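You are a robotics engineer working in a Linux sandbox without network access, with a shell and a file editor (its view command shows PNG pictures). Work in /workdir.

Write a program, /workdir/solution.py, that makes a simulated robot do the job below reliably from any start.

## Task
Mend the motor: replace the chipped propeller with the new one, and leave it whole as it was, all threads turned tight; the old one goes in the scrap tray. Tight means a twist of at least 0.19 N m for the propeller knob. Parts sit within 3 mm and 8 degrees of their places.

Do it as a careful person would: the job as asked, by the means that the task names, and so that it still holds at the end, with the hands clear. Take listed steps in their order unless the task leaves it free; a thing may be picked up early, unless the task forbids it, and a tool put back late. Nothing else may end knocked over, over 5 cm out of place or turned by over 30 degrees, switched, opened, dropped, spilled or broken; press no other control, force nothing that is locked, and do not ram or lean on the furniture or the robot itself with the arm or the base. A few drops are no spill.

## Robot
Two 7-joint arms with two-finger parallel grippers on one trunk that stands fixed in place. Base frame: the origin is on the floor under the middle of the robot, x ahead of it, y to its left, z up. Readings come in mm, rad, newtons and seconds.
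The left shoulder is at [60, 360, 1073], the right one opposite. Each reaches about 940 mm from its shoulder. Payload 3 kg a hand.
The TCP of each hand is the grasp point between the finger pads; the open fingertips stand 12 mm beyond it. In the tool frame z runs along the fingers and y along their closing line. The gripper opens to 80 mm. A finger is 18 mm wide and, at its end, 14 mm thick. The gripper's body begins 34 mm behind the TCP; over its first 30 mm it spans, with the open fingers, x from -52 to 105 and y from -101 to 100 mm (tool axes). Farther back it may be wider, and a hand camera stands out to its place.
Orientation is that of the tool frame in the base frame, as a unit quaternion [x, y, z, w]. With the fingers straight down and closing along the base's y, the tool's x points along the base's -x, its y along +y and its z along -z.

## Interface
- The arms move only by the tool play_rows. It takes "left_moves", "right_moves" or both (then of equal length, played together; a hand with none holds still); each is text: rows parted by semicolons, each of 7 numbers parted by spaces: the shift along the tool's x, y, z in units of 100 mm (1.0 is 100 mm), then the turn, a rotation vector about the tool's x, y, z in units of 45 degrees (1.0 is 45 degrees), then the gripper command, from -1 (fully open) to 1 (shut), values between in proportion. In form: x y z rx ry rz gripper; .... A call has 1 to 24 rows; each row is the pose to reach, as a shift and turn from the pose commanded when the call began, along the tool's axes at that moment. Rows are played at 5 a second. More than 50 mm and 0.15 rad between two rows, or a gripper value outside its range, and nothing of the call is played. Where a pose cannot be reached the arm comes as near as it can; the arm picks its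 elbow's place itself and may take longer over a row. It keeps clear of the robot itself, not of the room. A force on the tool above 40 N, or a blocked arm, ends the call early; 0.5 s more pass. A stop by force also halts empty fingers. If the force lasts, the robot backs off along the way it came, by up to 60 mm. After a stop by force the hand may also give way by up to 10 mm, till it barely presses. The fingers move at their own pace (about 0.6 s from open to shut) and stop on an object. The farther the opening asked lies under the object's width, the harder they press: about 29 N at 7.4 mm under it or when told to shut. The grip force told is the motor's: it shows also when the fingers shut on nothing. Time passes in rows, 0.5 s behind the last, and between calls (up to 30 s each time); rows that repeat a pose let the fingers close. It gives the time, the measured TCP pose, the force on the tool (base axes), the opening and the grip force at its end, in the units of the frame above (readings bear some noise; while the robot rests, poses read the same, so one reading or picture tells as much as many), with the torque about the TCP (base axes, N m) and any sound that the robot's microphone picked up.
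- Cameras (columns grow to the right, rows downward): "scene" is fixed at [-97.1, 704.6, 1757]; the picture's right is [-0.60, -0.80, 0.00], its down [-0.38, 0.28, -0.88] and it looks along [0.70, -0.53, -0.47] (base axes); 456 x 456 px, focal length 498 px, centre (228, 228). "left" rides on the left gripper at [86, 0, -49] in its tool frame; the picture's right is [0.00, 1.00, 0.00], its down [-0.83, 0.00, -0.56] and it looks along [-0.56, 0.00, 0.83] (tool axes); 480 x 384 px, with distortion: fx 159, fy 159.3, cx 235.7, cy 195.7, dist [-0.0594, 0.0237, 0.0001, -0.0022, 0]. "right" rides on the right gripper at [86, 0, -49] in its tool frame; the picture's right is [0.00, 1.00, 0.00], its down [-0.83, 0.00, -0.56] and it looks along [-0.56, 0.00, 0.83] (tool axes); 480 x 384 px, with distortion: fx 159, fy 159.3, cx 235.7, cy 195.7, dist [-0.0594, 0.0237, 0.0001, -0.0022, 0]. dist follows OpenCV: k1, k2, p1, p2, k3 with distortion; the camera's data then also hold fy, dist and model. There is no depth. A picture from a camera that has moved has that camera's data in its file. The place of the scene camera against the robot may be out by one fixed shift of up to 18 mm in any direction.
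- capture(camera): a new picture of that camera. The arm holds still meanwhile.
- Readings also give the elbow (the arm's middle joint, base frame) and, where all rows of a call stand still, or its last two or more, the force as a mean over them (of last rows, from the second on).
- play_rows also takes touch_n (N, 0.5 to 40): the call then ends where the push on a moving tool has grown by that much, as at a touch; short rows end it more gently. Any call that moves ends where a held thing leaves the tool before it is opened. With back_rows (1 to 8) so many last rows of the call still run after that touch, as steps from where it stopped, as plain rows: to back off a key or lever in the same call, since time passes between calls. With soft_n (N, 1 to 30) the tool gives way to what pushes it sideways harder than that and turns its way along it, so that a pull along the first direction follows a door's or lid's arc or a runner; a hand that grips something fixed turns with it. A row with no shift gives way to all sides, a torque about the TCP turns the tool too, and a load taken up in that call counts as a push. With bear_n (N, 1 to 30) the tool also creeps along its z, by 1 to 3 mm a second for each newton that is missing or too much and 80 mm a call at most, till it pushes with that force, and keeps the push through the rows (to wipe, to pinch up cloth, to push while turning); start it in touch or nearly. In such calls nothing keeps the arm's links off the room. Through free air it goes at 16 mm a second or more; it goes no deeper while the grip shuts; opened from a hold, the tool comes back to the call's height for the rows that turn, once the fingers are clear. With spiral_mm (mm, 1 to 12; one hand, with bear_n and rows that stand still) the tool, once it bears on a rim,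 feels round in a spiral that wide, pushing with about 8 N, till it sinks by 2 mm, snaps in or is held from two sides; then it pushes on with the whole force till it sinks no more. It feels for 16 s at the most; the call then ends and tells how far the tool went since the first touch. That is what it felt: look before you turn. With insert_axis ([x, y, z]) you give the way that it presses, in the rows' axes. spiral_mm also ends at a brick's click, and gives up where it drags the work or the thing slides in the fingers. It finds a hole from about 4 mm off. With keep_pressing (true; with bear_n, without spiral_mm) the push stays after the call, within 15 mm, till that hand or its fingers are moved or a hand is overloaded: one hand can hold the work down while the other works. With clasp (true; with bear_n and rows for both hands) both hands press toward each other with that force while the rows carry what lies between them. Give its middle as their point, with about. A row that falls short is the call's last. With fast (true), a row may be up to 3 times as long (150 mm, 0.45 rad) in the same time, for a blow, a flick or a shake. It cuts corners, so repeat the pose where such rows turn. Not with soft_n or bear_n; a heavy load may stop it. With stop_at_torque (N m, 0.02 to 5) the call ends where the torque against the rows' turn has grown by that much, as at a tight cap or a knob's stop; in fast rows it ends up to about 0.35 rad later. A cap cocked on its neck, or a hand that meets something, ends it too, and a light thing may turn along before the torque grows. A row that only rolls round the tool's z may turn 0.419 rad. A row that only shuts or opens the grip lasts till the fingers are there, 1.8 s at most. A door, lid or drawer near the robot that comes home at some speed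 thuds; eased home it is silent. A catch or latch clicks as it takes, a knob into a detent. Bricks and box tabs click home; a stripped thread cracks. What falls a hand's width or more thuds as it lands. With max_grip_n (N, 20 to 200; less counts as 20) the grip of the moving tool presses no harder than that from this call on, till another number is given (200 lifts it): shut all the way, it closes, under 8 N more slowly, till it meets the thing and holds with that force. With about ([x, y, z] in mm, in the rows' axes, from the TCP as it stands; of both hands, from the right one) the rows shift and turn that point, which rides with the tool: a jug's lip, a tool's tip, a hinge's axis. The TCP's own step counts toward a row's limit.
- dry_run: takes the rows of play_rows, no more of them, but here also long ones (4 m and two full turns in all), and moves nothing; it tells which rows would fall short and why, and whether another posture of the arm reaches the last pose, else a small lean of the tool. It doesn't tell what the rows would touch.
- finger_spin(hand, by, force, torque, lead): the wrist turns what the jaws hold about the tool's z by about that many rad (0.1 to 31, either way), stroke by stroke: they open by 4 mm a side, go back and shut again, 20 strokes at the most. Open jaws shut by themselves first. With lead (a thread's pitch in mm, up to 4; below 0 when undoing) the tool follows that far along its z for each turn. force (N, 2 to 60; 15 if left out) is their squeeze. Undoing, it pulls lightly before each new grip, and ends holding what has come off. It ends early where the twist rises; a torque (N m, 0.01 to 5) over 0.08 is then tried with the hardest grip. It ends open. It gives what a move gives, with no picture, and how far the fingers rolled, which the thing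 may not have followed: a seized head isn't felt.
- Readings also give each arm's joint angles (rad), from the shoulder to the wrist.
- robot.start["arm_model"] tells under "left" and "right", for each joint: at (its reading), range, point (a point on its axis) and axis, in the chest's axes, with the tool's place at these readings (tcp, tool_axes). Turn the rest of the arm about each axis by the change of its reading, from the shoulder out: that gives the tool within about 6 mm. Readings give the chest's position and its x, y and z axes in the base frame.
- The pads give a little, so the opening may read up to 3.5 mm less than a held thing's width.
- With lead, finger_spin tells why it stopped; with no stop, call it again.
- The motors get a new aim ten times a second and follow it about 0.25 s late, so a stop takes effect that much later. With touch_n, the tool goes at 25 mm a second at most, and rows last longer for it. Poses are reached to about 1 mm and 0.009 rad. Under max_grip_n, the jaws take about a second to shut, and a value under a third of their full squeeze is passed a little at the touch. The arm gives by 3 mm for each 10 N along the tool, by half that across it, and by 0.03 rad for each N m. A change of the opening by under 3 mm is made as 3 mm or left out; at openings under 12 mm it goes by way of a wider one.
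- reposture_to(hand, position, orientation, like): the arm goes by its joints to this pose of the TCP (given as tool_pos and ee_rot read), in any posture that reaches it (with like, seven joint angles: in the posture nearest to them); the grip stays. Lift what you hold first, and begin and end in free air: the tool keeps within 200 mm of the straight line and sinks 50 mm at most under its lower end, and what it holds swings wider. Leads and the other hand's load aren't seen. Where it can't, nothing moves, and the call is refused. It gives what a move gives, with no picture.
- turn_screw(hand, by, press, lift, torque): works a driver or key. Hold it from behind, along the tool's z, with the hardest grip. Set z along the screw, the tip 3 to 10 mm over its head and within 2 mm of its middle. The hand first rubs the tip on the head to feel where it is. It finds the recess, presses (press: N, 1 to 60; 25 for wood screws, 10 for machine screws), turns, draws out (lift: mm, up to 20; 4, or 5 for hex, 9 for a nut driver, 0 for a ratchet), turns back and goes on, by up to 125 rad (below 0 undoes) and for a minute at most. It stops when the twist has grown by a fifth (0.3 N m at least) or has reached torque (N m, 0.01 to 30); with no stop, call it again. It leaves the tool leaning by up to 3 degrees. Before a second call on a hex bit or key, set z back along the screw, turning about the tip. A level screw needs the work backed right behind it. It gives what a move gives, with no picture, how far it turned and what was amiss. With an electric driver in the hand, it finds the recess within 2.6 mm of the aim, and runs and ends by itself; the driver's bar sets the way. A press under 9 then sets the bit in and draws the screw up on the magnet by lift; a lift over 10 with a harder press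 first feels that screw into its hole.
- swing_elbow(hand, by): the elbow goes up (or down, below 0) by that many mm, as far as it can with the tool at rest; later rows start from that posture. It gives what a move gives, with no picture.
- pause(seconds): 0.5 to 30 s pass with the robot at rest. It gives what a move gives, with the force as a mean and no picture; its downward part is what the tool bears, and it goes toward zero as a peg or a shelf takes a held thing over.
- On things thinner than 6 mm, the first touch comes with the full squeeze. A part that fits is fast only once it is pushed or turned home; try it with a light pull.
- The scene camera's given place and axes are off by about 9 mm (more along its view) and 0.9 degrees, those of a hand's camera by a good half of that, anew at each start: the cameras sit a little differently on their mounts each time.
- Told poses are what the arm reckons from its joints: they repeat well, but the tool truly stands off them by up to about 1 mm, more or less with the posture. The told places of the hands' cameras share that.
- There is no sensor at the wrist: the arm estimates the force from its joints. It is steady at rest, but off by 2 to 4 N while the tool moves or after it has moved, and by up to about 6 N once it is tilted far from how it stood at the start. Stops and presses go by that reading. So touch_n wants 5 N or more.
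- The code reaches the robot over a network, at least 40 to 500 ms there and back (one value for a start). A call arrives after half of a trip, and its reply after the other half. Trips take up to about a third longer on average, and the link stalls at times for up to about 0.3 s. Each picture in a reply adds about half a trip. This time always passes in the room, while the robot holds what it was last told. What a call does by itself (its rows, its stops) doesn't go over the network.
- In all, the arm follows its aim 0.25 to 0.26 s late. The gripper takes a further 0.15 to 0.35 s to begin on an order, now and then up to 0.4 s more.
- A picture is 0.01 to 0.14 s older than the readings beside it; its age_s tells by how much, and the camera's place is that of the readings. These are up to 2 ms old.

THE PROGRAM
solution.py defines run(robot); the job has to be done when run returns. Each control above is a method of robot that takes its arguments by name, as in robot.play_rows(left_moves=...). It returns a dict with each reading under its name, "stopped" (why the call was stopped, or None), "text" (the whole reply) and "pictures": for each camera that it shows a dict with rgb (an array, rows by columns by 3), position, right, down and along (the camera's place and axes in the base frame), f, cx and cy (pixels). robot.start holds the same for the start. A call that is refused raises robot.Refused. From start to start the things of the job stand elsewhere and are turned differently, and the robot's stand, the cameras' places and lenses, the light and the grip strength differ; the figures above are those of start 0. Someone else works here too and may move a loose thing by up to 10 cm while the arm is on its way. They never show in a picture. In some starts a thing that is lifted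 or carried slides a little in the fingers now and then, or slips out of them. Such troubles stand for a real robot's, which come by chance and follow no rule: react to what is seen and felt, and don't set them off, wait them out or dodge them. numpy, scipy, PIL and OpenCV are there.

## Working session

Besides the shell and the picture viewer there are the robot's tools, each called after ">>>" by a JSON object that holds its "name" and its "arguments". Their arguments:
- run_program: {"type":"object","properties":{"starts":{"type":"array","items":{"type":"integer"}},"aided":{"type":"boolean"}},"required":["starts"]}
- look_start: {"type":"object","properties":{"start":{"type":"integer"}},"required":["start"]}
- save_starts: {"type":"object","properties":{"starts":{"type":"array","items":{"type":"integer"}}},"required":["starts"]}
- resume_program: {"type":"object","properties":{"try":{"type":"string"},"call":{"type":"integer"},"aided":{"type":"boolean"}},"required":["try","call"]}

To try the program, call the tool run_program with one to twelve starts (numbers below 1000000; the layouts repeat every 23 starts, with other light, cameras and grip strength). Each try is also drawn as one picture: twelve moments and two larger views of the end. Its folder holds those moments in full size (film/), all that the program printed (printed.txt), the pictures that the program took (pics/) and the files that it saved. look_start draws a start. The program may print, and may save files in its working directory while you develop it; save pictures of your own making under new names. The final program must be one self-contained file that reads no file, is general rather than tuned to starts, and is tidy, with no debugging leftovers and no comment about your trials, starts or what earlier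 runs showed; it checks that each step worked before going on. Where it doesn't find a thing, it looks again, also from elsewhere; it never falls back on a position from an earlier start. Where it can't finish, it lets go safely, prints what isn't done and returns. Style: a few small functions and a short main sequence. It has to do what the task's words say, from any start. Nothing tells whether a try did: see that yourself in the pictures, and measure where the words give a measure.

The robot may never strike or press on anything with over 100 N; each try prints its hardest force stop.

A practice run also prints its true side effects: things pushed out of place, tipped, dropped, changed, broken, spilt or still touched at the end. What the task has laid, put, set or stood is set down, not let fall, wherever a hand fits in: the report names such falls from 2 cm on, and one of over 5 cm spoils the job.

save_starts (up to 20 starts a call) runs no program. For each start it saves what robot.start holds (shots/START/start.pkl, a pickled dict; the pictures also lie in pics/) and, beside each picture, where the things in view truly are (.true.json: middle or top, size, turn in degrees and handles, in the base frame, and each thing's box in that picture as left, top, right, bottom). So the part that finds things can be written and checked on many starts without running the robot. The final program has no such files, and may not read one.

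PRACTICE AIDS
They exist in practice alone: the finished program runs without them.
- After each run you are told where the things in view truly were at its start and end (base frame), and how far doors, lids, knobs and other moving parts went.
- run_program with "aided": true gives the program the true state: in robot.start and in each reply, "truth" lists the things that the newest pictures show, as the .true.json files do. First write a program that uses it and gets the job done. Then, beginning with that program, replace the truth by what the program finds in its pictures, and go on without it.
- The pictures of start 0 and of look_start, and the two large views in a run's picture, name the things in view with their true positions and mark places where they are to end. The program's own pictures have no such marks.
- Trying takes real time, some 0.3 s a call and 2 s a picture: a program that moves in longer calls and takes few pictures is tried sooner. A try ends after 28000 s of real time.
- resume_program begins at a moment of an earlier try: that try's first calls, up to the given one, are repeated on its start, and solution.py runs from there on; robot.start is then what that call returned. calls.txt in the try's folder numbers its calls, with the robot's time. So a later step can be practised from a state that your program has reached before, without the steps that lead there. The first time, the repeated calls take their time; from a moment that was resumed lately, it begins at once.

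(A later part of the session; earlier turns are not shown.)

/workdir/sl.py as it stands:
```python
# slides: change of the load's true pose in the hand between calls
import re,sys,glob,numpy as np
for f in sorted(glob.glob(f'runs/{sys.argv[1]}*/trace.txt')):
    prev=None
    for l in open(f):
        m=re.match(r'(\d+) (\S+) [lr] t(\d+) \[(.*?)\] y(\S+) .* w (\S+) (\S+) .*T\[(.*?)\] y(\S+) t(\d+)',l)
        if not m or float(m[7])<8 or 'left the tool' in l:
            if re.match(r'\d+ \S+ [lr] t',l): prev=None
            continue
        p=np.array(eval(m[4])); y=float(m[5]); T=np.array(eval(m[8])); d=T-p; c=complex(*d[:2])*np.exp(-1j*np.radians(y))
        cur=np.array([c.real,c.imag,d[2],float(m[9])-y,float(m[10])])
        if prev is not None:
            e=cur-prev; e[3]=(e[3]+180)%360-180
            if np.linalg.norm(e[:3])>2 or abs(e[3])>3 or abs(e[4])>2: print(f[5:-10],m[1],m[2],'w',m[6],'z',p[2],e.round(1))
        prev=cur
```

```bash
cd /workdir && sed -n 450,900p main.py
```

```text
            fits.append((score.max(), area.flat[score.argmax()], height))
        score, at, height = best(fits)
        if score > 0.35:
            bench.shaft, bench.z = at, height - bench.knob.seat
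            bench.worker, bench.helper = sorted(bench.hands, key=lambda hand: abs(at - hand.shoulder))
            return
    raise Stuck("the motor's knob is not to be seen")


def knob_top(bench):
    return bench.z + bench.knob.seat + bench.knob.height


def sight_knob(bench, hand, views, doubt):
    """Sight the knob's brass ring from views (height over it, turn of the wrist); in how many it showed."""
    part, before = bench.knob, len(hand.sights)
    for height, swing in views:
        top = knob_top(bench)
        at = hand.nearest(bench.shaft, top + height)
        hand.move((at, top + height, hand.easy_yaw(at) + swing * hand.sign), 36, within=4)
        photo = hand.look()
        score, at, z = best((*match_bore(photo, part, match_outline([photo], part, bench.shaft, z - 16, 50, 1.5)[1],
                                         z, 14), z) for z in top + np.linspace(-1.5, 1.5, 7) * doubt)
        if score > 0.25:
            hand.sights.append((photo, project(photo.picture, hand.mount, at, z)))
            bench.shaft, bench.z = fit_camera(bench, hand, (15, 15, doubt))
    return len(hand.sights) - before


def fit_camera(bench, hand, doubt):
    """Fit the camera's mount, and the ring's position within doubt, to the hand's sights of it."""
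    guess = np.r_[bench.shaft.real, bench.shaft.imag, knob_top(bench), np.zeros(6)]
    scale = np.r_[doubt, [4] * 3, [0.008] * 3]

    def misfit(steps):
        x, y, z, *mount = guess + steps * scale
        return np.concatenate([steps] + [(project(photo.picture, mount, complex(x, y), z) - pixel) / 0.4
                                         for photo, pixel in hand.sights])

    x, y, z, *hand.mount[:] = guess + least_squares(misfit, np.zeros(9), loss="soft_l1", f_scale=2).x * scale
    return complex(x, y), z - bench.knob.seat - bench.knob.height


def measure_motor(bench):
    """Measure the shaft's place, its height (by touch) and the parts' turns; set both cameras true."""
    worker, helper = bench.worker, bench.helper
    park(worker, bench.z + OVERHEAD + 30)
    sight_knob(bench, helper, [(110, 45), (90, 125), (70, -30), (100, -75), (70, -115)], 15)
    park(helper, bench.z + OVERHEAD + 30)
    if sight_knob(bench, worker, [(130, 45), (70, 135), (70, 45), (70, -45)], 8) < 3:
        raise Stuck("the knob's ring is not to be made out")
    worker.jaws(8)
    worker.move((bench.shaft, knob_top(bench) + 32, worker.pose[2]))
    touch = worker.feel(knob_top(bench) - 5) - FINGERTIP
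    if abs(touch - knob_top(bench)) > 12:
        raise Stuck("the knob isn't felt where it was seen")
    bench.z += touch - knob_top(bench)
    worker.rise(touch + 32)
    worker.jaws(80)
    sight_knob(bench, worker, [(32, -45), (32, -135), (32, 45), (32, 135)], 0.05)
    fit_camera(bench, helper, (1, 1, 1))
    photos = [photo for photo, _ in worker.sights]
    for part in (bench.knob, bench.washer, bench.old):
        part.at = bench.shaft
        part.yaw = match_outline(photos, part, part.at, bench.foot(part), 0, part.radius / 80, np.arange(-part.period, 0))[2]
    bench.yaw = bench.old.yaw + 90


def locate(bench, photos, thing, near, span):
    """Look for a thing lying on the bench within span of near, and note its pose; whether it is there."""
    others, cell, step = bench.solids(thing), 5 if thing.radius > 50 else 2.5, thing.period / 12
    _, at, yaw = match_outline(photos, thing, near, bench.z, span, cell, np.arange(0, thing.period, step), others)
    score, at, yaw = match_outline(photos, thing, at, bench.z, 8, thing.radius / 70,
                                   yaw + np.linspace(-step, step, 31), others)
    if score < 0.5:
        return False
    if thing.grips and np.linalg.norm(photos[0].picture["position"] - np.array([at.real, at.imag, bench.z])) < 200:
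        score, at = match_bore(photos[0], thing, at, bench.z + thing.height)
        if score < 0.2:
            return False
    thing.at, thing.yaw = at, yaw
    return True


def lookouts(bench, hand):
    """Yield photos of the bench from one place overhead after another."""
    for shift in (-130 + 170j, -130 - 170j, -260, -60 + 380j, 60 + 120j, 60 - 120j, -260 - 250j):
        at = bench.shaft + complex(shift.real, shift.imag * hand.sign) * turn(bench.yaw)
        travel(bench, hand, (hand.nearest(at, bench.z + OVERHEAD + 40), bench.z + OVERHEAD + 40, 0), within=4)
        if not hand.load:
            hand.jaws(80)
        yield hand.look()


def search(bench, hand, thing):
    """Look from one place after another, until two pictures agree on where the thing is."""
    photos = []
    for photo in lookouts(bench, hand):
        photos.append(photo)
        if len(photos) > 1 and locate(bench, photos[-2:], thing, bench.shaft, 600):
            return
    raise Stuck(f"the {thing.name} is not to be found")


def survey(bench, hand):
    """Map the bench from overhead: bare wood, the card that leans behind the motor, the loose things."""
    photos = [photo for _, photo in zip(range(2), lookouts(bench, hand))]
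    local = grid(600, 5)[60:190]
    bench.area = bench.shaft + local * turn(bench.yaw)
    wood = np.array([cv2.medianBlur(photo.plan(photo.bare, bench.area, bench.z), 3) == 1 for photo in photos])
    wood = wood.any(0) & (wood.all(0).mean(1, keepdims=True) > 0.25)
    bench.room = 5 * cv2.distanceTransform(np.pad(np.uint8(wood), 1), cv2.DIST_L2, 5)[1:-1, 1:-1]
    white = np.any([photo.plan(photo.white, bench.area, bench.z) == 1 for photo in photos], 0)
    white &= ~wood & (local.real > 30) & (abs(local.imag - 260) < 260)
    card = spread(~spread(~spread(white, 7), 13), 6)
    depth = 5 * np.cumsum(card, 0)
    posts = card & (depth % 30 == 20) & (depth < 200) & (local.imag % 25 == 0)
    bench.card = [(at, 16, bench.z, bench.z + 1.4 * d) for at, d in zip(bench.area[posts], depth[posts])]
    for thing in bench.things:
        near, span = (bench.shaft, 600) if thing.at is None else (thing.at, 130)
        if not thing.on_shaft and not locate(bench, photos, thing, near, span):
            search(bench, hand, thing)


# ---------------------------------------------------------------- handling

def best_grip(bench, hand, part, at, yaw):
    """The clearest way for the hand to grip the part if it lay so: (gap, pose)."""
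    grips = [(drawback, (at + offset * turn(yaw), bench.foot(part) + part.hold, tool_yaw))
             for offset, twist, drawback in part.grips for tool_yaw in hand.yaws(at, yaw + twist, 360)]
    gaps = bench.clearance(hand, [pose for _, pose in grips], 40, but=part)
    merits = [min(gap, 25) - drawback - abs(pose[2] - hand.pose[2]) / 60 for gap, (drawback, pose) in zip(gaps, grips)]
    return gaps[np.argmax(merits)], grips[np.argmax(merits)][1]


def straddle(bench, hand, part):
    """Bring the open fingers down round a part; one on the bench is first looked at from close by."""
    for _ in range(5):
        if not part.on_shaft and not bench.reaches(hand, part.at):
            raise Mishap(f"the {part.name} lies out of the {hand.side} hand's reach")
        gap, (at, z, yaw) = best_grip(bench, hand, part, part.at, part.yaw)
        if gap < -5 and not part.on_shaft:
            raise Stuck(f"there is no room to grip the {part.name}")
        travel(bench, hand, (at, z + 40, yaw), within=0.8)
        if part.on_shaft:
            break
        hand.jaws(80)
        if not locate(bench, [hand.look()], part, part.at, 130):
            search(bench, hand, part)
            continue
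        at, z, yaw = best_grip(bench, hand, part, part.at, part.yaw)[1]
        if abs(at - hand.pose[0]) < 8 and abs(yaw - hand.pose[2]) < 14:
            break
    else:
        raise Mishap(f"the {part.name} isn't where it was seen")
    hand.jaws(part.width + 17)
    hand.move((at, z + 26, yaw), within=0.6)
    if hand.feel(z) > z + 2.5:
        raise Mishap(f"the fingers don't get down round the {part.name}")


def take(bench, hand, part):
    """Grip a part and lift it clear of the bench, or draw it off the shaft."""
    straddle(bench, hand, part)
    if part is bench.knob and part.on_shaft and not any("come off" in hand.spin(-4) for _ in range(7)):
        raise Stuck("the knob doesn't come off")
    hand.grasp(part)
    at, z, yaw = hand.pose
    if part.on_shaft:
        hand.move((at, bench.z + SHAFT_TIP + part.hold + 14, yaw), 5, within=3)
        part.on_shaft = False
    else:
        hand.move((at, z + 40, yaw), 10, within=3)


def see_load(hand):
    """Measure where the load's hole lies in the hand."""
    part, (at, z, yaw) = hand.load, hand.pose
    score, bore = match_bore(hand.look(), part, at, z - part.hold + part.height, 12)
    if score < 0.2:
        raise Mishap(f"the {part.name} has shifted in the fingers")
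    hand.offset = (bore - at) / turn(yaw)


def set_down(hand, floor):
    z = floor + hand.load.hold
    if hand.feel(z - 8) > z + 12:
        raise Mishap(f"something lies under the {hand.load.name}")
    hand.release()


def set_aside(bench, hand, taker):
    """Set the load on bare wood near the motor, where the taker has room to grip it."""
    part, z = hand.load, bench.z + hand.load.hold
    large = part.radius > 50
    wish = bench.shaft + (-160 if large else -90 + 170j * hand.sign) * turn(bench.yaw)
    places, room = bench.area[::3, ::3].ravel(), bench.room[::3, ::3].ravel()
    order = np.argsort(abs(places - wish) - 4 * np.minimum(room, 80))
    for margin in (20, 12, 5):
        for at in places[order][room[order] > 30 + margin]:
            if not all(bench.reaches(arm, at + 25 * turn(arm.bearing(at))) for arm in (hand, taker)):
                continue
            for yaw in hand.yaws(at, bench.yaw + 90 - hand.twist, 30):
                ends = at + np.array([-70, 70]) * large * turn(yaw + hand.twist)
                if (all(room[abs(places - end).argmin()] > 25 + margin for end in ends)
                        and bench.clearance(hand, [(at, z, yaw)], OVERHEAD)[0] > margin
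                        and best_grip(bench, taker, part, at, yaw + hand.twist)[0] > margin):
                    travel(bench, hand, (at, z + 30, yaw))
                    return set_down(hand, bench.z)
    raise Stuck(f"there is no free place for the {part.name}")


def lay_in_tray(bench, hand):
    """Lay the held propeller lengthwise in the tray, with a last look just before and one after."""
    box, part, z = bench.tray, hand.load, bench.z + 4 + hand.load.hold
    for _ in range(3):
        if not bench.reaches(hand, box.at):
            raise Mishap(f"the tray stands out of the {hand.side} hand's reach")
        poses = [(box.at, z, yaw) for yaw in hand.yaws(box.at, box.yaw + 4 - hand.twist, 180)]
        at, _, yaw = poses[np.minimum(bench.clearance(hand, poses, 50, but=box), 20).argmax()]
        travel(bench, hand, (at, z + 60, yaw))
        photo, local = hand.look(), grid(130, 3)
        below = photo.plan(photo.colours, at + local * turn(box.yaw), bench.z + 14)[box.outline(1.1 * local)]
        if np.sum(below == GREEN) > 20 * np.sum(below == WOOD):
            break
        search(bench, hand, box)
    else:
        raise Mishap("the tray isn't where it was seen")
    set_down(hand, bench.z + 4)
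    survey(bench, hand)
    ends = (part.at + np.array([-85, 85]) * turn(part.yaw) - box.at) / turn(box.yaw)
    if not box.outline(ends).all():
        raise Mishap(f"the {part.name} doesn't lie within the tray")


def probe(bench, part, force=7):
    """Press on the part, a finger either side of the shaft; note whether it is there and how proud."""
    hand, top = bench.worker, bench.z + part.seat + part.height + FINGERTIP
    hand.move((bench.shaft, *hand.pose[1:]))
    hand.jaws(17)
    part.at, part.proud = bench.shaft, hand.feel(top - 4 - 0.6 * force, force) - top
    part.on_shaft = part.proud > -4
    hand.rise(max(hand.pose[1], bench.z + SHAFT_TIP) + 30, 10)


def press_home(bench, part, force):
    probe(bench, part, force)
    if abs(part.proud) > 1.8:
        raise Mishap(f"the {part.name} isn't on its seat")


def onto_shaft(bench, hand, yaw, force):
    """Lower the load's hole onto the shaft, feeling round for it if it bears; the TCP's height when home."""
    part = hand.load
    over, home = bench.z + SHAFT_TIP + 10 + part.hold, bench.z + part.seat + part.hold
    travel(bench, hand, (bench.shaft, bench.z + OVERHEAD, yaw))
    hand.move((bench.shaft, over, yaw))
    see_load(hand)
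    hand.move((bench.shaft - hand.offset * turn(yaw), over - 3, yaw), within=0.45)
    if hand.feel(home - 6) > home + 3:
        hand.play([np.zeros(6)] * 5, bear_n=force, spiral_mm=4)
    return home


def fit_washer(bench, hand):
    home = onto_shaft(bench, hand, hand.yaws(bench.shaft, hand.pose[2], 30)[0], 8)
    if hand.pose[1] > home + 2.5 and hand.feel(home - 18, 28) > home + 2.5:
        raise Mishap("the washer doesn't go down the shaft")
    hand.release()
    press_home(bench, bench.washer, 12)


def fit_propeller(bench, hand):
    """Push the propeller down, turned as the old one was, so that its slot takes the drive pin."""
    yaw = hand.yaws(bench.shaft, bench.yaw - 90 - hand.twist, 180)[0]
    home = onto_shaft(bench, hand, yaw, 28)
    for swing in (0, 3, -3, 6, -6, 10, -10):
        if hand.pose[1] > home + 12 and swing:
            break
        keyed = swing and hand.roll(hand.pose[2] - yaw - swing, 10, stop_at_torque=0.4)
        if keyed or hand.feel(home - 20, 30) < home + 2:
            hand.release()
            return press_home(bench, bench.new, 28)
    raise Mishap("the new propeller doesn't go home")


def start_knob(bench, hand, lobe):
    """Set the knob on the shaft and turn it, without letting go, until it resists a pull."""
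    onto_shaft(bench, hand, max(hand.yaws(bench.shaft, lobe - hand.twist, 120)), 8)
    hand.roll(min(240, hand.pose[2] - hand.easy_yaw(bench.shaft) + 150), 22, bear_n=6)
    at, z, yaw = hand.pose
    hand.push((at, z + 10, yaw), 2)
    if hand.pose[1] > z + 2:
        raise Mishap("the knob hasn't taken the thread")
    hand.push((at, z + 3, yaw), 2)
    hand.load.on_shaft = True
    hand.release()


def recover(bench, hand, part, taker):
    """After a mishap, get the hand empty and clear, and find out where the part is."""
    if not hand.load:
        hand.jaws(max(hand.opening, part.width + 17))
    over_motor = abs(hand.pose[0] - bench.shaft) < 15
    hand.rise(bench.z + (OVERHEAD if over_motor else part.hold + 45), 6)
    if hand.load:
        part.on_shaft = False
        return set_aside(bench, hand, taker)
    if over_motor and hand is bench.worker:
        probe(bench, part)
    if not part.on_shaft:
        search(bench, hand, part)


def bring(bench, part, put, choose_hand=None):
    """Have the chosen hand take a part and put it; after a mishap, begin again from where the part is."""
    hand, trouble = bench.worker, None
    for _ in range(9):
        taker = choose_hand() if choose_hand else bench.worker
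        try:
            if trouble:
                recover(bench, hand, part, taker)
                trouble = None
            hand = bench.worker if part.on_shaft else hand_for(bench, part, taker)
            call_up(bench, hand)
            take(bench, hand, part)
            if hand is taker:
                return put(bench, hand)
            set_aside(bench, hand, taker)
        except Mishap as mishap:
            trouble = mishap
            print(f"Trying again: {mishap}.")
    raise Stuck(str(trouble))


def hand_for(bench, thing, first):
    """The hand that reaches a thing on the bench: first, if that one does."""
    for hand in (first, *bench.hands):
        if bench.reaches(hand, thing.at):
            return hand
    raise Stuck(f"the {thing.name} is out of reach")


def see_knob(bench, hand):
    """Look at the knob on the shaft and note its turn."""
    part = bench.knob
    hand.jaws(80)
    part.yaw = match_outline([hand.look()], part, part.at, bench.foot(part), 2, 0.4, range(0, 120, 2))[2]


def tighten_knob(bench):
    """Run the knob down, feel that it is on its seat, and try its twist with a fresh grip."""
    hand, part = bench.worker, bench.knob
    for _ in range(4):
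        probe(bench, part)
        see_knob(bench, hand)
        straddle(bench, hand, part)
        if part.proud < 1.8:
            hand.grasp(part)
            hand.roll(12, 24, stop_at_torque=TWIST)
            tight = "torque" in (hand.reply["stopped"] or "")
            hand.release()
            if tight:
                return
            straddle(bench, hand, part)
        any(hand.spin(4, torque=TWIST) for _ in range(5))
        hand.rise(knob_top(bench) + 30, 10)
    raise Stuck("the knob doesn't come tight on its seat")


def let_go(bench):
    """Set down whatever is still held, and take both hands clear."""
    for hand in sorted(bench.hands, key=lambda hand: hand.load is None):
        for _ in range(2):
            try:
                if hand.load:
                    recover(bench, hand, hand.load, hand)
                hand.jaws(max(hand.opening, 72))
                park(hand, bench.z + OVERHEAD)
                break
            except (Mishap, Stuck, hand.robot.Refused) as trouble:
                print(f"While clearing the {hand.side} hand: {trouble}.")


def run(robot):
    bench = Bench(robot)

    def to_bench(bench, hand):
        set_aside(bench, hand, hand)

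    lobe = []
    steps = [
        ("find the motor", lambda: (spot_motor(bench), measure_motor(bench), lobe.append(bench.knob.yaw))),
        ("take the knob off", lambda: (survey(bench, bench.worker), bring(bench, bench.knob, to_bench))),
        ("take the washer off", lambda: bring(bench, bench.washer, to_bench)),
        ("scrap the chipped propeller", lambda: bring(
            bench, bench.old, lay_in_tray, lambda: hand_for(bench, bench.tray, bench.worker))),
        ("fit the new propeller", lambda: bring(bench, bench.new, fit_propeller)),
        ("put the washer back", lambda: bring(bench, bench.washer, fit_washer)),
        ("put the knob back", lambda: bring(bench, bench.knob, lambda bench, hand: start_knob(bench, hand, lobe[0]))),
        ("tighten the knob", lambda: tighten_knob(bench)),
    ]
    try:
        while steps:
            steps[0][1]()
            print(f"Done: {steps.pop(0)[0]}.")
    except (Mishap, Stuck, robot.Refused) as trouble:
        print(f"Stopped: {trouble}. Not done: {', '.join(name for name, _ in steps)}.")
    if bench.z is not None:
        let_go(bench)
```

```bash
cd /workdir && cat dev.py && cat ed.py && cat tr.sh && cat h4.py && cat h5.py && ls && ls runs | tail -30
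```

```text
# ================= practice logging (not in the final program)
import pickle as _pk, sys as _sys, traceback as _tb
_LOG=[]; _F=open('trace.txt','w'); _T={}; _B=[]
def _p(*a): print(*a,file=_F,flush=True)
def _c(p): return 'None' if p is None else f'({p.real:.1f},{p.imag:.1f})'
def _tr(name):
    t=[v for k,v in _T.items() if name in k]
    return f"T{t[0].get('centre',t[0].get('top'))} y{t[0]['yaw']} t{t[0].get('tilt')}" if t else ''
class _Proxy:
    def __init__(s,r): s.r=r; s.start=r.start; s.Refused=r.Refused; s.n=0; s.last=r.start
    def __getattr__(s,name):
        def f(**kw):
            rep=getattr(s.r,name)(**kw); s.n+=1
            for t in rep.get('truth') or []: _T[t['name']]=t
            st=[fr.name for fr in _tb.extract_stack() if fr.name in globals() and fr.name[0]!='_' and fr.name not in('run','bring')]
            who='/'.join(st[-2:])
            if name=='capture':
                _LOG.append(dict(name=f'{s.n}',who=who,side=kw['camera'],pic=rep['pictures'][kw['camera']],truth=rep.get('truth'),rep={k:v for k,v in s.last.items() if k!='pictures'}))
                _p(s.n,who,'capture',kw['camera']); return rep
            s.last=rep; h=kw.get('hand') or ('left' if 'left_moves' in kw else 'right')
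            a=Rotation.from_quat(rep[h+'_ee_rot']).apply([-1,0,0])
            ex=[l[:110] for l in rep['text'].split('\n') if not l.startswith(('left_','right_','chest','clock','left joints','right joints','stops so far','head pan'))]
            ex=['touch' if 'changed by as much' in l else l for l in ex]
            ld=[x.load for x in _B[0].hands if x.side==h][0] if _B else None
            _p(s.n,who,h[0],f"t{rep['clock']:.0f}",rep[h+'_tool_pos'],f"y{np.degrees(np.arctan2(a[1],a[0])):.1f}",'F',rep[h+'_force'],'Tz',rep[h+'_ft_torque'][2],'w',rep[h+'_width'],rep[h+'_grasp_force'],' '.join(f'{k}={v}' for k,v in kw.items() if k in('touch_n','bear_n','spiral_mm','stop_at_torque','torque')),ex or '',_tr(ld.name) if ld else _tr('knob') if name=='finger_spin' else '')
            return rep
        return f
def _wrap(name,say):
    f=globals()[name]
    def _g(*a,**k):
        r=f(*a,**k); _p('  >',name,say(r,*a)); return r
    globals()[name]=_g
_S=[0]
_mo=match_outline
def match_outline(*a,**k):
    r=_mo(*a,**k); _S.append(r[0]); return r
_mb=match_bore; _SB=[0]
def match_bore(*a,**k):
    r=_mb(*a,**k); _SB.append(r[0]); return r
_wrap('locate',lambda r,b,ph,t,*a:f'{t.name} {r} {_S[-1]:.2f} bore {_SB[-1]:.2f} {_c(t.at)} y{t.yaw:.1f} {_tr(t.name)}')
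_wrap('spot_motor',lambda r,b:f'{max(_S):.2f} {_c(b.shaft)} {b.z} {b.worker.side} {_tr("chipped")}')
_wrap('sight_knob',lambda r,b,h,*a:f'{h.side} n={r} {_c(b.shaft)} {b.z:.1f} mount {h.mount[:3].round(1)} {np.degrees(h.mount[3:]).round(2)} res {[round(float(np.linalg.norm(project(p.picture,h.mount,b.shaft,b.z+290)-u)),2) for p,u in h.sights]}')
_wrap('measure_motor',lambda r,b:f'{_c(b.shaft)} z {b.z:.1f} old {b.old.yaw} knob {b.knob.yaw} {_tr("chipped")}')
_wrap('see_load',lambda r,h:f'bore {_SB[-1]:.2f} offset {_c(h.offset)} {_tr(h.load.name)}')
_wrap('probe',lambda r,b,t,*a:f'{t.name} proud {t.proud:.1f}')
_wrap('see_knob',lambda r,b,h:f'yaw {b.knob.yaw} {_tr("knob")}')
_bi=Bench.__init__
def _init(s,r): _bi(s,r); _B.append(s)
Bench.__init__=_init
_print=print
def print(*a,**k):
    _print(*a,**k)
    if 'file' not in k: _print('##',*a,file=_F,flush=True)
_run=run
def run(robot):
    try: _run(_Proxy(robot))
    finally:
        b=_B[0]
        for e in _LOG: e['mount']=[h.mount for h in b.hands if h.side==e['side']][0]
        _pk.dump(_LOG,open('log.pkl','wb'))
        _pk.dump(dict(z=b.z,shaft=b.shaft,yaw=b.yaw,card=b.card,area=b.area,room=b.room,worker=b.worker.side,mounts=[h.mount for h in b.hands]),open('bench.pkl','wb'))
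import re
def sub_def(name,new,path='main.py',indent=''):
    """replace a top-level def (or method, with indent) by new text"""
    s=open(path).read()
    m=re.search(rf'^{indent}def {name}\(.*?(?=^\n*{indent}(?:def |class |@|# ---)|^\n*(?:def |class |@|# ---|[A-Z_]+ =)|\Z)',s,re.S|re.M)
    assert m,name
    open(path,'w').write(s[:m.start()]+new.lstrip('\n')+s[m.end():])
def rep(a,b,path='main.py'):
    s=open(path).read(); assert s.count(a)==1,(s.count(a),a)
    open(path,'w').write(s.replace(a,b))
#!/bin/bash
# tr.sh run from-pattern to-pattern [width]
sed -n "/$2/,/$3/p" runs/$1/trace.txt | grep -v -E '^[0-9]+ [a-z_]*/?(travel|lookouts|park) [lrc]|capture' | sed 's/, /,/g; s/\.0\([], ]\)/\1/g; s/touch_n=/n/; s/^\([0-9]*\) [a-z_]*\//\1 /; s/ t[0-9]* \[/ [/; s/F \[[^]]*,\([^],]*\)\]/Fz\1/; s/stopped in row [0-9]* ([a-z]* hand)//; s/; the commanded pose is[a-z ]*//; s/the [a-z]* tool went since the first touch/went/' | cut -c1-${4:-170}
import pickle,sys,time
from main import *
class B(Bench):
    def __init__(s,r):
        d=pickle.load(open(r+'/bench.pkl','rb'))
        s.knob,s.washer,s.tray=knob(),washer(),tray(); s.old,s.new=propeller('chipped propeller',True),propeller('new propeller',False)
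        s.things=[s.knob,s.washer,s.old,s.new,s.tray]
        s.z,s.shaft,s.yaw,s.card,s.area,s.room=[d[k] for k in 'z shaft yaw card area room'.split()]
        class H: load=None
        s.worker=s.helper=H()
def load(r):
    L={e['name']:e for e in pickle.load(open(r+'/log.pkl','rb'))}
    P={k:Photo(e['pic'],e['mount'],e['rep'][e['side']+'_grasp_force']>8) for k,e in L.items()}
    return B(r),L,P
import main
_mo=main.match_outline; S=[]
def mo(*a,**k):
    r=_mo(*a,**k); S.append(r); return r
main.match_outline=mo
if __name__=='__main__':
    b,L,P=load('runs/012_start2')
    for names,t,near,span in [(['79','81'],b.tray,b.shaft,600),(['79','81'],b.new,b.shaft,600),(['79','81'],b.knob,b.shaft,600),(['79','81'],b.washer,b.shaft,600),(['96','98'],b.tray,b.shaft,600),(['94'],b.tray,711-329j,6),(['102'],b.tray,711-329j,6),(['102'],b.tray,751-329j,6),(['125'],b.old,b.shaft,600),(['43','45'],b.washer,b.shaft,600)]:
        t0=time.time(); r=locate(b,[P[n] for n in names],t,near,span); print(names,t.name,r,'%.2f'%S[-1][0],np.round(S[-1][1],1),round(S[-1][2],1),'%.1fs'%(time.time()-t0))
from h4 import *
class FakeRobot:
    def __init__(s,n): s.start=pickle.load(open(f'shots/{n}/start.pkl','rb'))
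def why(b,hand,pose,rise,but):
    own = GRIPPER + [(side * 48j, 13, -12, 34) for side in (-1, 1)]
    wrist = [(complex(p.real, -hand.sign * p.imag), *size) for p, *size in WRIST]
    A=placed(own,*pose)+placed(wrist,*pose[:2],hand.bearing(pose[0])); S=b.solids(but)
    r=sorted((max(abs(a[0]-s[0])-a[1]-s[1],a[2]-s[3],s[2]-a[3]-rise),i,j) for i,a in enumerate(A) for j,s in enumerate(S))[0]
    s=S[r[2]]; return round(r[0],1),(own+wrist)[r[1]],np.round((s[0]-b.shaft)/turn(b.yaw)),s[1],round(s[2]-b.z),round(s[3]-b.z)
if __name__=='__main__':
  for n,part,at,yaw in ((1,'washer',615+106j,0),(0,'new',773+284j,38)):
    b=B(f'runs/014_start{n}'); h=Hand(FakeRobot(n),'left'); p=getattr(b,part); p.on_shaft=False
    if n==1: b.new.at,b.new.yaw,b.new.on_shaft=b.shaft,95,True
    for off,tw,d in p.grips:
        for y in h.yaws(at,yaw+tw,360): print(n,round(y),why(b,h,(at,b.z+p.hold,y),40,p))
__pycache__
cl.py
dev.py
e1.py
e2.py
e3.py
e4.py
e5.py
e6.py
e7.py
e8.py
ed.py
g1.py
g2.py
g3.py
g4.py
g5.py
h1.py
h2.py
h3.py
h4.py
h5.py
h6.py
h7.py
lib0.py
main.py
main_v1.py
main_v2.py
mk.sh
mk2.sh
mp.py
pics
pr.sh
runs
sh2.py
shots
show.py
sl.py
solution.py
start0
summ.py
tr.sh
v
vis0.py
003_start8
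004_start8
005_start8
006_start8
007_start8
008_start8
009_start8
010_start8
011_start2
012_start2
013_start2
013_start3
014_start0
014_start1
014_start10
014_start14
014_start15
014_start17
014_start19
014_start4
014_start5
014_start6
014_start7
014_start9
```

```bash
cd /workdir && ls runs/014_start0 runs/014_start0/film | head -40 && cat summ.py && python3 summ.py | head -60
```

```text
runs/014_start0:
bench.pkl
calls.txt
film
film.png
log.pkl
pics
printed.txt
solution.py
trace.txt

runs/014_start0/film:
00_0s.png
01_13s.png
02_30s.png
03_43s.png
04_55s.png
05_73s.png
06_90s.png
07_287s.png
08_321s.png
09_357s.png
10_423s.png
11_446s.png
import json,pickle,numpy as np
for s in range(23):
    st=pickle.load(open(f'shots/{s}/start.pkl','rb'))
    th={}
    vis={}
    for c in ['scene','left','right']:
        for t in json.load(open(f'shots/{s}/pics/000_{c}.true.json'))['things']:
            th[t['name']]=t; vis.setdefault(t['name'],[]).append(c[0])
    print(s,'L',st['left_tool_pos'],'R',st['right_tool_pos'],'chest',st['chest position'], 'scene',st['pictures']['scene']['position'])
    for n,t in th.items():
        print('   ',n,t.get('centre',t.get('top')),t['size'],t['yaw'],t.get('tilt'),t.get('foot_top_z'),''.join(vis[n]))
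0 L [570.4, 390.3, 1304.1] R [515.1, -140.1, 1287.3] chest [-0.1, 0.1, 1072.9] scene [ -97.1  704.6 1757. ]
    new propeller [773.0, 284.0, 760.0] [200.0, 65.0, 40.0] 38.0 0 [740.0, 780.0] slr
    anode washer [764.0, 123.0, 1008.0] [31.0, 31.0, 10.0] -83.0 0 [1003.0, 1013.0] slr
    propeller knob [764.0, 120.0, 1022.0] [36.0, 39.0, 16.0] -83.0 0 [1014.0, 1030.0] slr
    chipped propeller [764.0, 123.0, 983.0] [200.0, 65.0, 40.0] -83.0 0 [963.0, 1003.0] slr
    scrap tray [780.0, -214.0, 744.0] [254.0, 134.0] -69.0 None None slr
1 L [497.0, 327.2, 1208.4] R [538.8, -190.0, 1261.0] chest [0.1, -0.2, 1072.9] scene [1869.5 1788.  1972.6]
    new propeller [659.0, 391.0, 760.0] [200.0, 65.0, 40.0] -100.0 0 [740.0, 780.0] slr
    anode washer [728.0, 70.0, 1008.0] [31.0, 31.0, 10.0] -83.0 0 [1003.0, 1013.0] slr
    propeller knob [729.0, 67.0, 1022.0] [36.0, 39.0, 16.0] -83.0 0 [1014.0, 1030.0] slr
    chipped propeller [728.0, 70.0, 983.0] [200.0, 65.0, 40.0] -83.0 0 [963.0, 1003.0] slr
    scrap tray [709.0, -187.0, 744.0] [254.0, 134.0] -80.0 None None slr
2 L [544.8, 106.9, 1316.0] R [487.3, -220.2, 1315.2] chest [-0.1, 0.0, 1072.9] scene [-272.7 -118.6 1519. ]
    new propeller [621.0, 119.0, 760.0] [200.0, 65.0, 40.0] 169.0 0 [740.0, 780.0] slr
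    propeller knob [714.0, -61.0, 1022.0] [36.0, 39.0, 16.0] -88.0 0 [1014.0, 1030.0] slr
    chipped propeller [714.0, -58.0, 983.0] [200.0, 65.0, 40.0] -88.0 0 [963.0, 1003.0] slr
    scrap tray [711.0, -329.0, 744.0] [254.0, 134.0] -68.0 None None slr
3 L [601.2, 191.3, 1248.0] R [575.8, -260.1, 1310.9] chest [0.0, -0.2, 1073.1] scene [-593.8   52.2 2130.6]
    new propeller [592.0, 180.0, 760.0] [200.0, 65.0, 40.0] 110.0 0 [740.0, 780.0] slr
    anode washer [679.0, -63.0, 1008.0] [31.0, 31.0, 10.0] -97.0 0 [1003.0, 1013.0] slr
    propeller knob [679.0, -65.0, 1022.0] [36.0, 39.0, 16.0] -97.0 0 [1014.0, 1030.0] slr
    chipped propeller [679.0, -63.0, 983.0] [200.0, 65.0, 40.0] -97.0 0 [963.0, 1003.0] slr
    scrap tray [623.0, -357.0, 744.0] [254.0, 134.0] -113.0 None None slr
4 L [579.0, 285.3, 1221.6] R [544.5, -214.9, 1287.8] chest [0.0, 0.0, 1073.2] scene [ -55.7   15.2 1505.8]
    new propeller [690.0, 300.0, 760.0] [200.0, 65.0, 40.0] -157.0 0 [740.0, 780.0] slr
    anode washer [720.0, 86.0, 1008.0] [31.0, 31.0, 10.0] -87.0 0 [1003.0, 1013.0] slr
    propeller knob [720.0, 83.0, 1022.0] [36.0, 39.0, 16.0] -87.0 0 [1014.0, 1030.0] slr
    chipped propeller [720.0, 86.0, 983.0] [200.0, 65.0, 40.0] -87.0 0 [963.0, 1003.0] slr
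    scrap tray [622.0, -166.0, 744.0] [254.0, 134.0] -80.0 None None slr
5 L [479.8, 71.9, 1247.2] R [467.2, -374.8, 1266.3] chest [0.1, 0.1, 1073.0] scene [ -51.6  -27.7 1520.5]
    new propeller [742.0, 87.0, 760.0] [200.0, 65.0, 40.0] 58.0 0 [740.0, 780.0] slr
    anode washer [693.0, -112.0, 1008.0] [31.0, 31.0, 10.0] -91.0 0 [1003.0, 1013.0] slr
    propeller knob [693.0, -115.0, 1022.0] [36.0, 39.0, 16.0] -91.0 0 [1014.0, 1030.0] slr
    chipped propeller [693.0, -112.0, 983.0] [200.0, 65.0, 40.0] -91.0 0 [963.0, 1003.0] slr
    scrap tray [657.0, -434.0, 744.0] [254.0, 134.0] -107.0 None None slr
6 L [513.3, 238.7, 1265.0] R [544.1, -239.0, 1288.5] chest [0.0, 0.2, 1073.0] scene [-130.9   88.8 1665.3]
    new propeller [607.0, 139.0, 760.0] [200.0, 65.0, 40.0] 175.0 0 [740.0, 780.0] slr
    anode washer [693.0, -18.0, 1008.0] [31.0, 31.0, 10.0] -87.0 0 [1003.0, 1013.0] slr
    propeller knob [693.0, -21.0, 1022.0] [36.0, 39.0, 16.0] -87.0 0 [1014.0, 1030.0] slr
    chipped propeller [693.0, -18.0, 983.0] [200.0, 65.0, 40.0] -87.0 0 [963.0, 1003.0] slr
    scrap tray [642.0, -247.0, 744.0] [254.0, 134.0] -94.0 None None slr
7 L [531.2, 245.6, 1254.0] R [539.6, -220.6, 1265.9] chest [0.1, 0.1, 1073.0] scene [ 181.4 1311.6 2018.4]
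    new propeller [666.0, 226.0, 760.0] [200.0, 65.0, 40.0] 11.0 0 [740.0, 780.0] slr
    anode washer [733.0, 50.0, 1008.0] [31.0, 31.0, 10.0] -91.0 0 [1003.0, 1013.0] slr
    propeller knob [733.0, 47.0, 1022.0] [36.0, 39.0, 16.0] -91.0 0 [1014.0, 1030.0] slr
    chipped propeller [733.0, 50.0, 983.0] [200.0, 65.0, 40.0] -91.0 0 [963.0, 1003.0] slr
    scrap tray [671.0, -254.0, 744.0] [254.0, 134.0] -118.0 None None slr
8 L [600.3, 341.3, 1287.2] R [527.2, -133.0, 1236.0] chest [-0.0, -0.2, 1073.0] scene [ 152.7  717.2 1497.7]
    new propeller [536.0, 385.0, 760.0] [200.0, 65.0, 40.0] 134.0 0 [740.0, 780.0] slr
    anode washer [676.0, 90.0, 1008.0] [31.0, 31.0, 10.0] -84.0 0 [1003.0, 1013.0] slr
    propeller knob [677.0, 87.0, 1022.0] [36.0, 39.0, 16.0] -84.0 0 [1014.0, 1030.0] slr
    chipped propeller [676.0, 90.0, 983.0] [200.0, 65.0, 40.0] -84.0 0 [963.0, 1003.0] slr
    scrap tray [629.0, -203.0, 744.0] [254.0, 134.0] -95.0 None None slr
9 L [574.7, 268.6, 1230.1] R [609.7, -238.5, 1270.5] chest [0.0, -0.1, 1072.9] scene [2093.9 1657.  2146.7]
    new propeller [636.0, 269.0, 760.0] [200.0, 65.0, 40.0] -6.0 0 [740.0, 780.0] slr
    anode washer [690.0, 90.0, 1008.0] [31.0, 31.0, 10.0] -83.0 0 [1003.0, 1013.0] slr
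    propeller knob [690.0, 87.0, 1022.0] [36.0, 39.0, 16.0] -83.0 0 [1014.0, 1030.0] slr
    chipped propeller [690.0, 90.0, 983.0] [200.0, 65.0, 40.0] -83.0 0 [963.0, 1003.0] slr
    scrap tray [696.0, -148.0, 744.0] [254.0, 134.0] -96.0 None None slr
10 L [537.7, 220.2, 1300.2] R [597.2, -258.6, 1277.2] chest [-0.0, -0.0, 1072.9] scene [-660.  2070.1 1933.8]Exception ignored on flushing sys.stdout:
BrokenPipeError: [Errno 32] Broken pipe
```

View /workdir/start0/pics/000_scene.png

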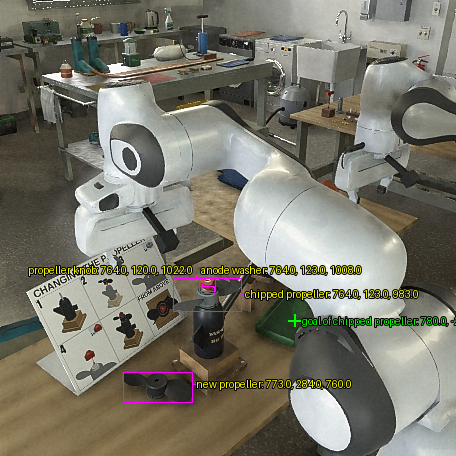

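```bash
cd /workdir && for d in runs/014_*; do echo "== $d"; grep -n -B2 "slipped" $d/trace.txt | grep -v '^--' | sed 's/, /,/g' | cut -c1-260; done; python3 sl.py 014
```

```text
== runs/014_start0
== runs/014_start1
150-132 take l t458 [658.0,390.1,775.3] y81.7 F [0.0,0.8,-0.4] Tz 0.1 w 54.2 32.0   
151-133 take l t460 [658.7,390.4,815.2] y81.7 F [-0.5,-0.1,0.6] Tz 0.1 w 44.1 0.0  ['stopped in row 5 (left hand): the held thing left the tool; the commanded pose is now the measured one'] T[640.0,396.0,760.0] y-100.0 t0
152:## Trying again: the new propeller slipped out of the fingers.
209-184 take l t559 [582.3,144.1,794.3] y-30.0 F [-1.5,0.8,-0.7] Tz 0.1 w 31.2 32.1   T[583.0,144.0,785.0] y164.0 t0
210-185 onto_shaft/travel l t560 [561.5,165.5,794.7] y-30.0 F [0.3,0.0,-0.4] Tz 0.04 w 4.7 0.1  ['stopped in row 2 (left hand): the held thing left the tool; the commanded pose is now the measured one'] T[561.0,164.0,745.0] y160.0 t0
211:## Trying again: the washer slipped out of the fingers.
== runs/014_start10
99-89 take r t355 [738.8,-29.2,998.0] y92.4 F [1.4,0.8,-1.0] Tz 0.01 w 54.0 42.1   
100-90 take r t357 [738.6,-29.2,1028.4] y92.4 F [-5.6,-3.4,-0.2] Tz -0.16 w 9.1 42.2  ['stopped in row 7 (right hand): the held thing left the tool; the commanded pose is now the measured one'] T[738.0,-29.0,986.0] y-88.0 t1
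101:## Trying again: the chipped propeller slipped out of the fingers.
== runs/014_start14
218-192 take r t575 [550.9,-549.0,753.0] y44.7 F [-0.2,2.2,1.3] Tz 0.03 w 35.2 41.9   
219-193 take r t577 [550.6,-548.9,792.8] y44.7 F [0.5,1.6,-1.8] Tz -0.07 w 21.6 0.1  ['stopped in row 5 (right hand): the held thing left the tool; the commanded pose is now the measured one'] T[559.0,-544.0,754.0] y75.0 t90
220:## Trying again: the knob slipped out of the fingers.
== runs/014_start15
== runs/014_start17
== runs/014_start19
153-134 take r t518 [614.6,-24.0,814.5] y80.3 F [-0.8,0.9,-0.8] Tz 0.07 w 54.1 37.4   T[615.0,-25.0,800.0] y82.0 t0
154-135 onto_shaft/travel r t520 [613.7,-23.8,904.5] y80.3 F [-0.8,0.5,-0.3] Tz 0.11 w 20.8 0.0  ['heard: thud','stopped in row 6 (right hand): the held thing left the tool; the commanded pose is now the measured one'] T[604.0,-20.0,760.0] y58.0 t0
155:## Trying again: the new propeller slipped out of the fingers.
== runs/014_start4
== runs/014_start5
== runs/014_start6
64-56 set_aside/travel r t285 [695.2,-19.9,1080.5] y-126.9 F [-1.0,-1.8,0.4] Tz -0.2 w 35.4 39.3   T[695.0,-20.0,1077.0] y-39.0 t1
65-57 set_aside/travel r t291 [581.4,-53.9,1080.0] y68.2 F [-0.3,-0.5,1.9] Tz -0.25 w 13.1 0.1  ['heard: thud','stopped in row 22 (right hand): the held thing left the tool; the commanded pose is now the measured one'] T[579.0,-44.0,756.0] y38.0 t138
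66:## Trying again: the knob slipped out of the fingers.
== runs/014_start7
63-55 set_aside/travel l t297 [621.7,324.0,1079.9] y-69.5 F [-1.1,0.4,-0.2] Tz 0.11 w 35.6 42.6   T[621.0,325.0,1075.0] y-154.0 t0
64-56 set_aside/travel l t300 [621.7,324.1,885.9] y-69.9 F [-0.3,-0.8,-1.2] Tz 0.08 w 0.0 30.1  ['heard: thud','stopped in row 12 (left hand): the held thing left the tool; the commanded pose is now the measured one'] T[621.0,325.0,748.0] y-170.0 t0
65:## Trying again: the knob slipped out of the fingers.
189-168 lay_in_tray capture right
190-169 lookouts/travel r t524 [599.0,-122.3,1109.5] y2.9 F [0.0,-0.4,-1.4] Tz 0.03 w 42.4 0.0  ['heard: thud','stopped in row 19 (right hand): the held thing left the tool; the commanded pose is now the measured one'] T[611.0,-75.0,766.0] y165.0 t10
191:## Trying again: the chipped propeller slipped out of the fingers.
== runs/014_start9
60-52 take l t290 [692.4,90.1,1039.5] y78.2 F [0.6,2.2,-0.8] Tz -0.04 w 35.4 27.6  ['fingers rolled: -12.566','strokes: 5','stopped: it has come off its thread and is still held'] T[692.0,90.0,1034.0] y-11.0 t0
61-53 take l t291 [692.4,90.0,1054.7] y78.2 F [0.2,3.4,-2.0] Tz -0.08 w 25.4 0.0  ['stopped in row 3 (left hand): the held thing left the tool; the commanded pose is now the measured one'] T[690.0,93.0,1030.0] y-4.0 t32
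62:## Trying again: the knob slipped out of the fingers.
267-235 take l t658 [604.5,373.5,753.5] y-59.3 F [0.3,1.4,0.9] Tz 0.0 w 35.5 34.7   
268-236 take l t660 [604.4,373.5,793.8] y-59.3 F [0.6,1.0,0.2] Tz -0.17 w 9.2 0.1  ['stopped in row 5 (left hand): the held thing left the tool; the commanded pose is now the measured one'] T[617.0,379.0,748.0] y88.0 t0
269:## Trying again: the knob slipped out of the fingers.
014_start10 164 fit_propeller/onto_shaft w 54.1 z 1044.4 [ 0.4  0.4 -0.2  0.   4. ]
014_start14 60 set_aside/travel w 35.2 z 1079.6 [ 2.6  0.4 -2.3  1.2  1. ]
014_start14 95 lay_in_tray/travel w 54.0 z 1078.2 [ 0.4 -0.4 -3.3 -0.2  0. ]
014_start14 164 onto_shaft/travel w 30.0 z 1079.5 [ 0.   0.8 -4.2  2.4 -1. ]
014_start14 173 fit_washer w 30.0 z 1018.3 [-0.   0.2  3.4  0.1  0. ]
014_start17 126 fit_propeller w 54.2 z 994.8 [-0.6  0.7  3.5  2.3  0. ]
014_start19 57 set_aside/travel w 35.2 z 1080.4 [-1.7 -0.9 -0.6  0.4 -1. ]
014_start19 58 set_aside/travel w 33.6 z 1079.7 [-6.1  0.3 -2.3 -8.7  1. ]
014_start19 59 set_aside/travel w 33.3 z 783.2 [-1.6  0.2  0.5 -5.6  0. ]
014_start19 162 fit_propeller/onto_shaft w 55.7 z 999.6 [ 0.5  0.2 -0.1  0.  -3. ]
014_start19 163 fit_propeller w 55.7 z 997.3 [-0.4 -0.7  2.3  1.2  0. ]
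014_start19 215 onto_shaft/travel w 35.2 z 1079.8 [-1.3  1.1  0.   4.1  0. ]
014_start5 94 lay_in_tray/travel w 54.0 z 838.2 [-0.8  0.2 -3.4  0.1  0. ]
014_start5 161 fit_propeller w 54.8 z 1000.1 [ 0.7 -0.8  2.1  0.7  1. ]
014_start5 194 fit_propeller w 54.5 z 995.9 [-0.6 -0.9  3.7 -2.9  0. ]
014_start6 102 lay_in_tray/travel w 53.9 z 1081.4 [ 0.   0.7 -2.6 -1.3  0. ]
014_start6 186 onto_shaft/travel w 34.2 z 1079.6 [ 4.1  1.2 -0.5  4.2  0. ]
014_start7 140 lookouts/travel w 54.0 z 1119.0 [-1.4  1.5 -0.6 -0.1  0. ]
014_start7 165 lay_in_tray/travel w 53.7 z 1080.8 [-0.6 -0.6 -7.   1.   0. ]
014_start7 189 lay_in_tray/set_down w 55.9 z 778.0 [-0.2 -0.1  1.1  0.7 -4. ]
014_start9 164 fit_propeller w 55.0 z 995.5 [-0.4  0.7  2.7  2.  -1. ]
```

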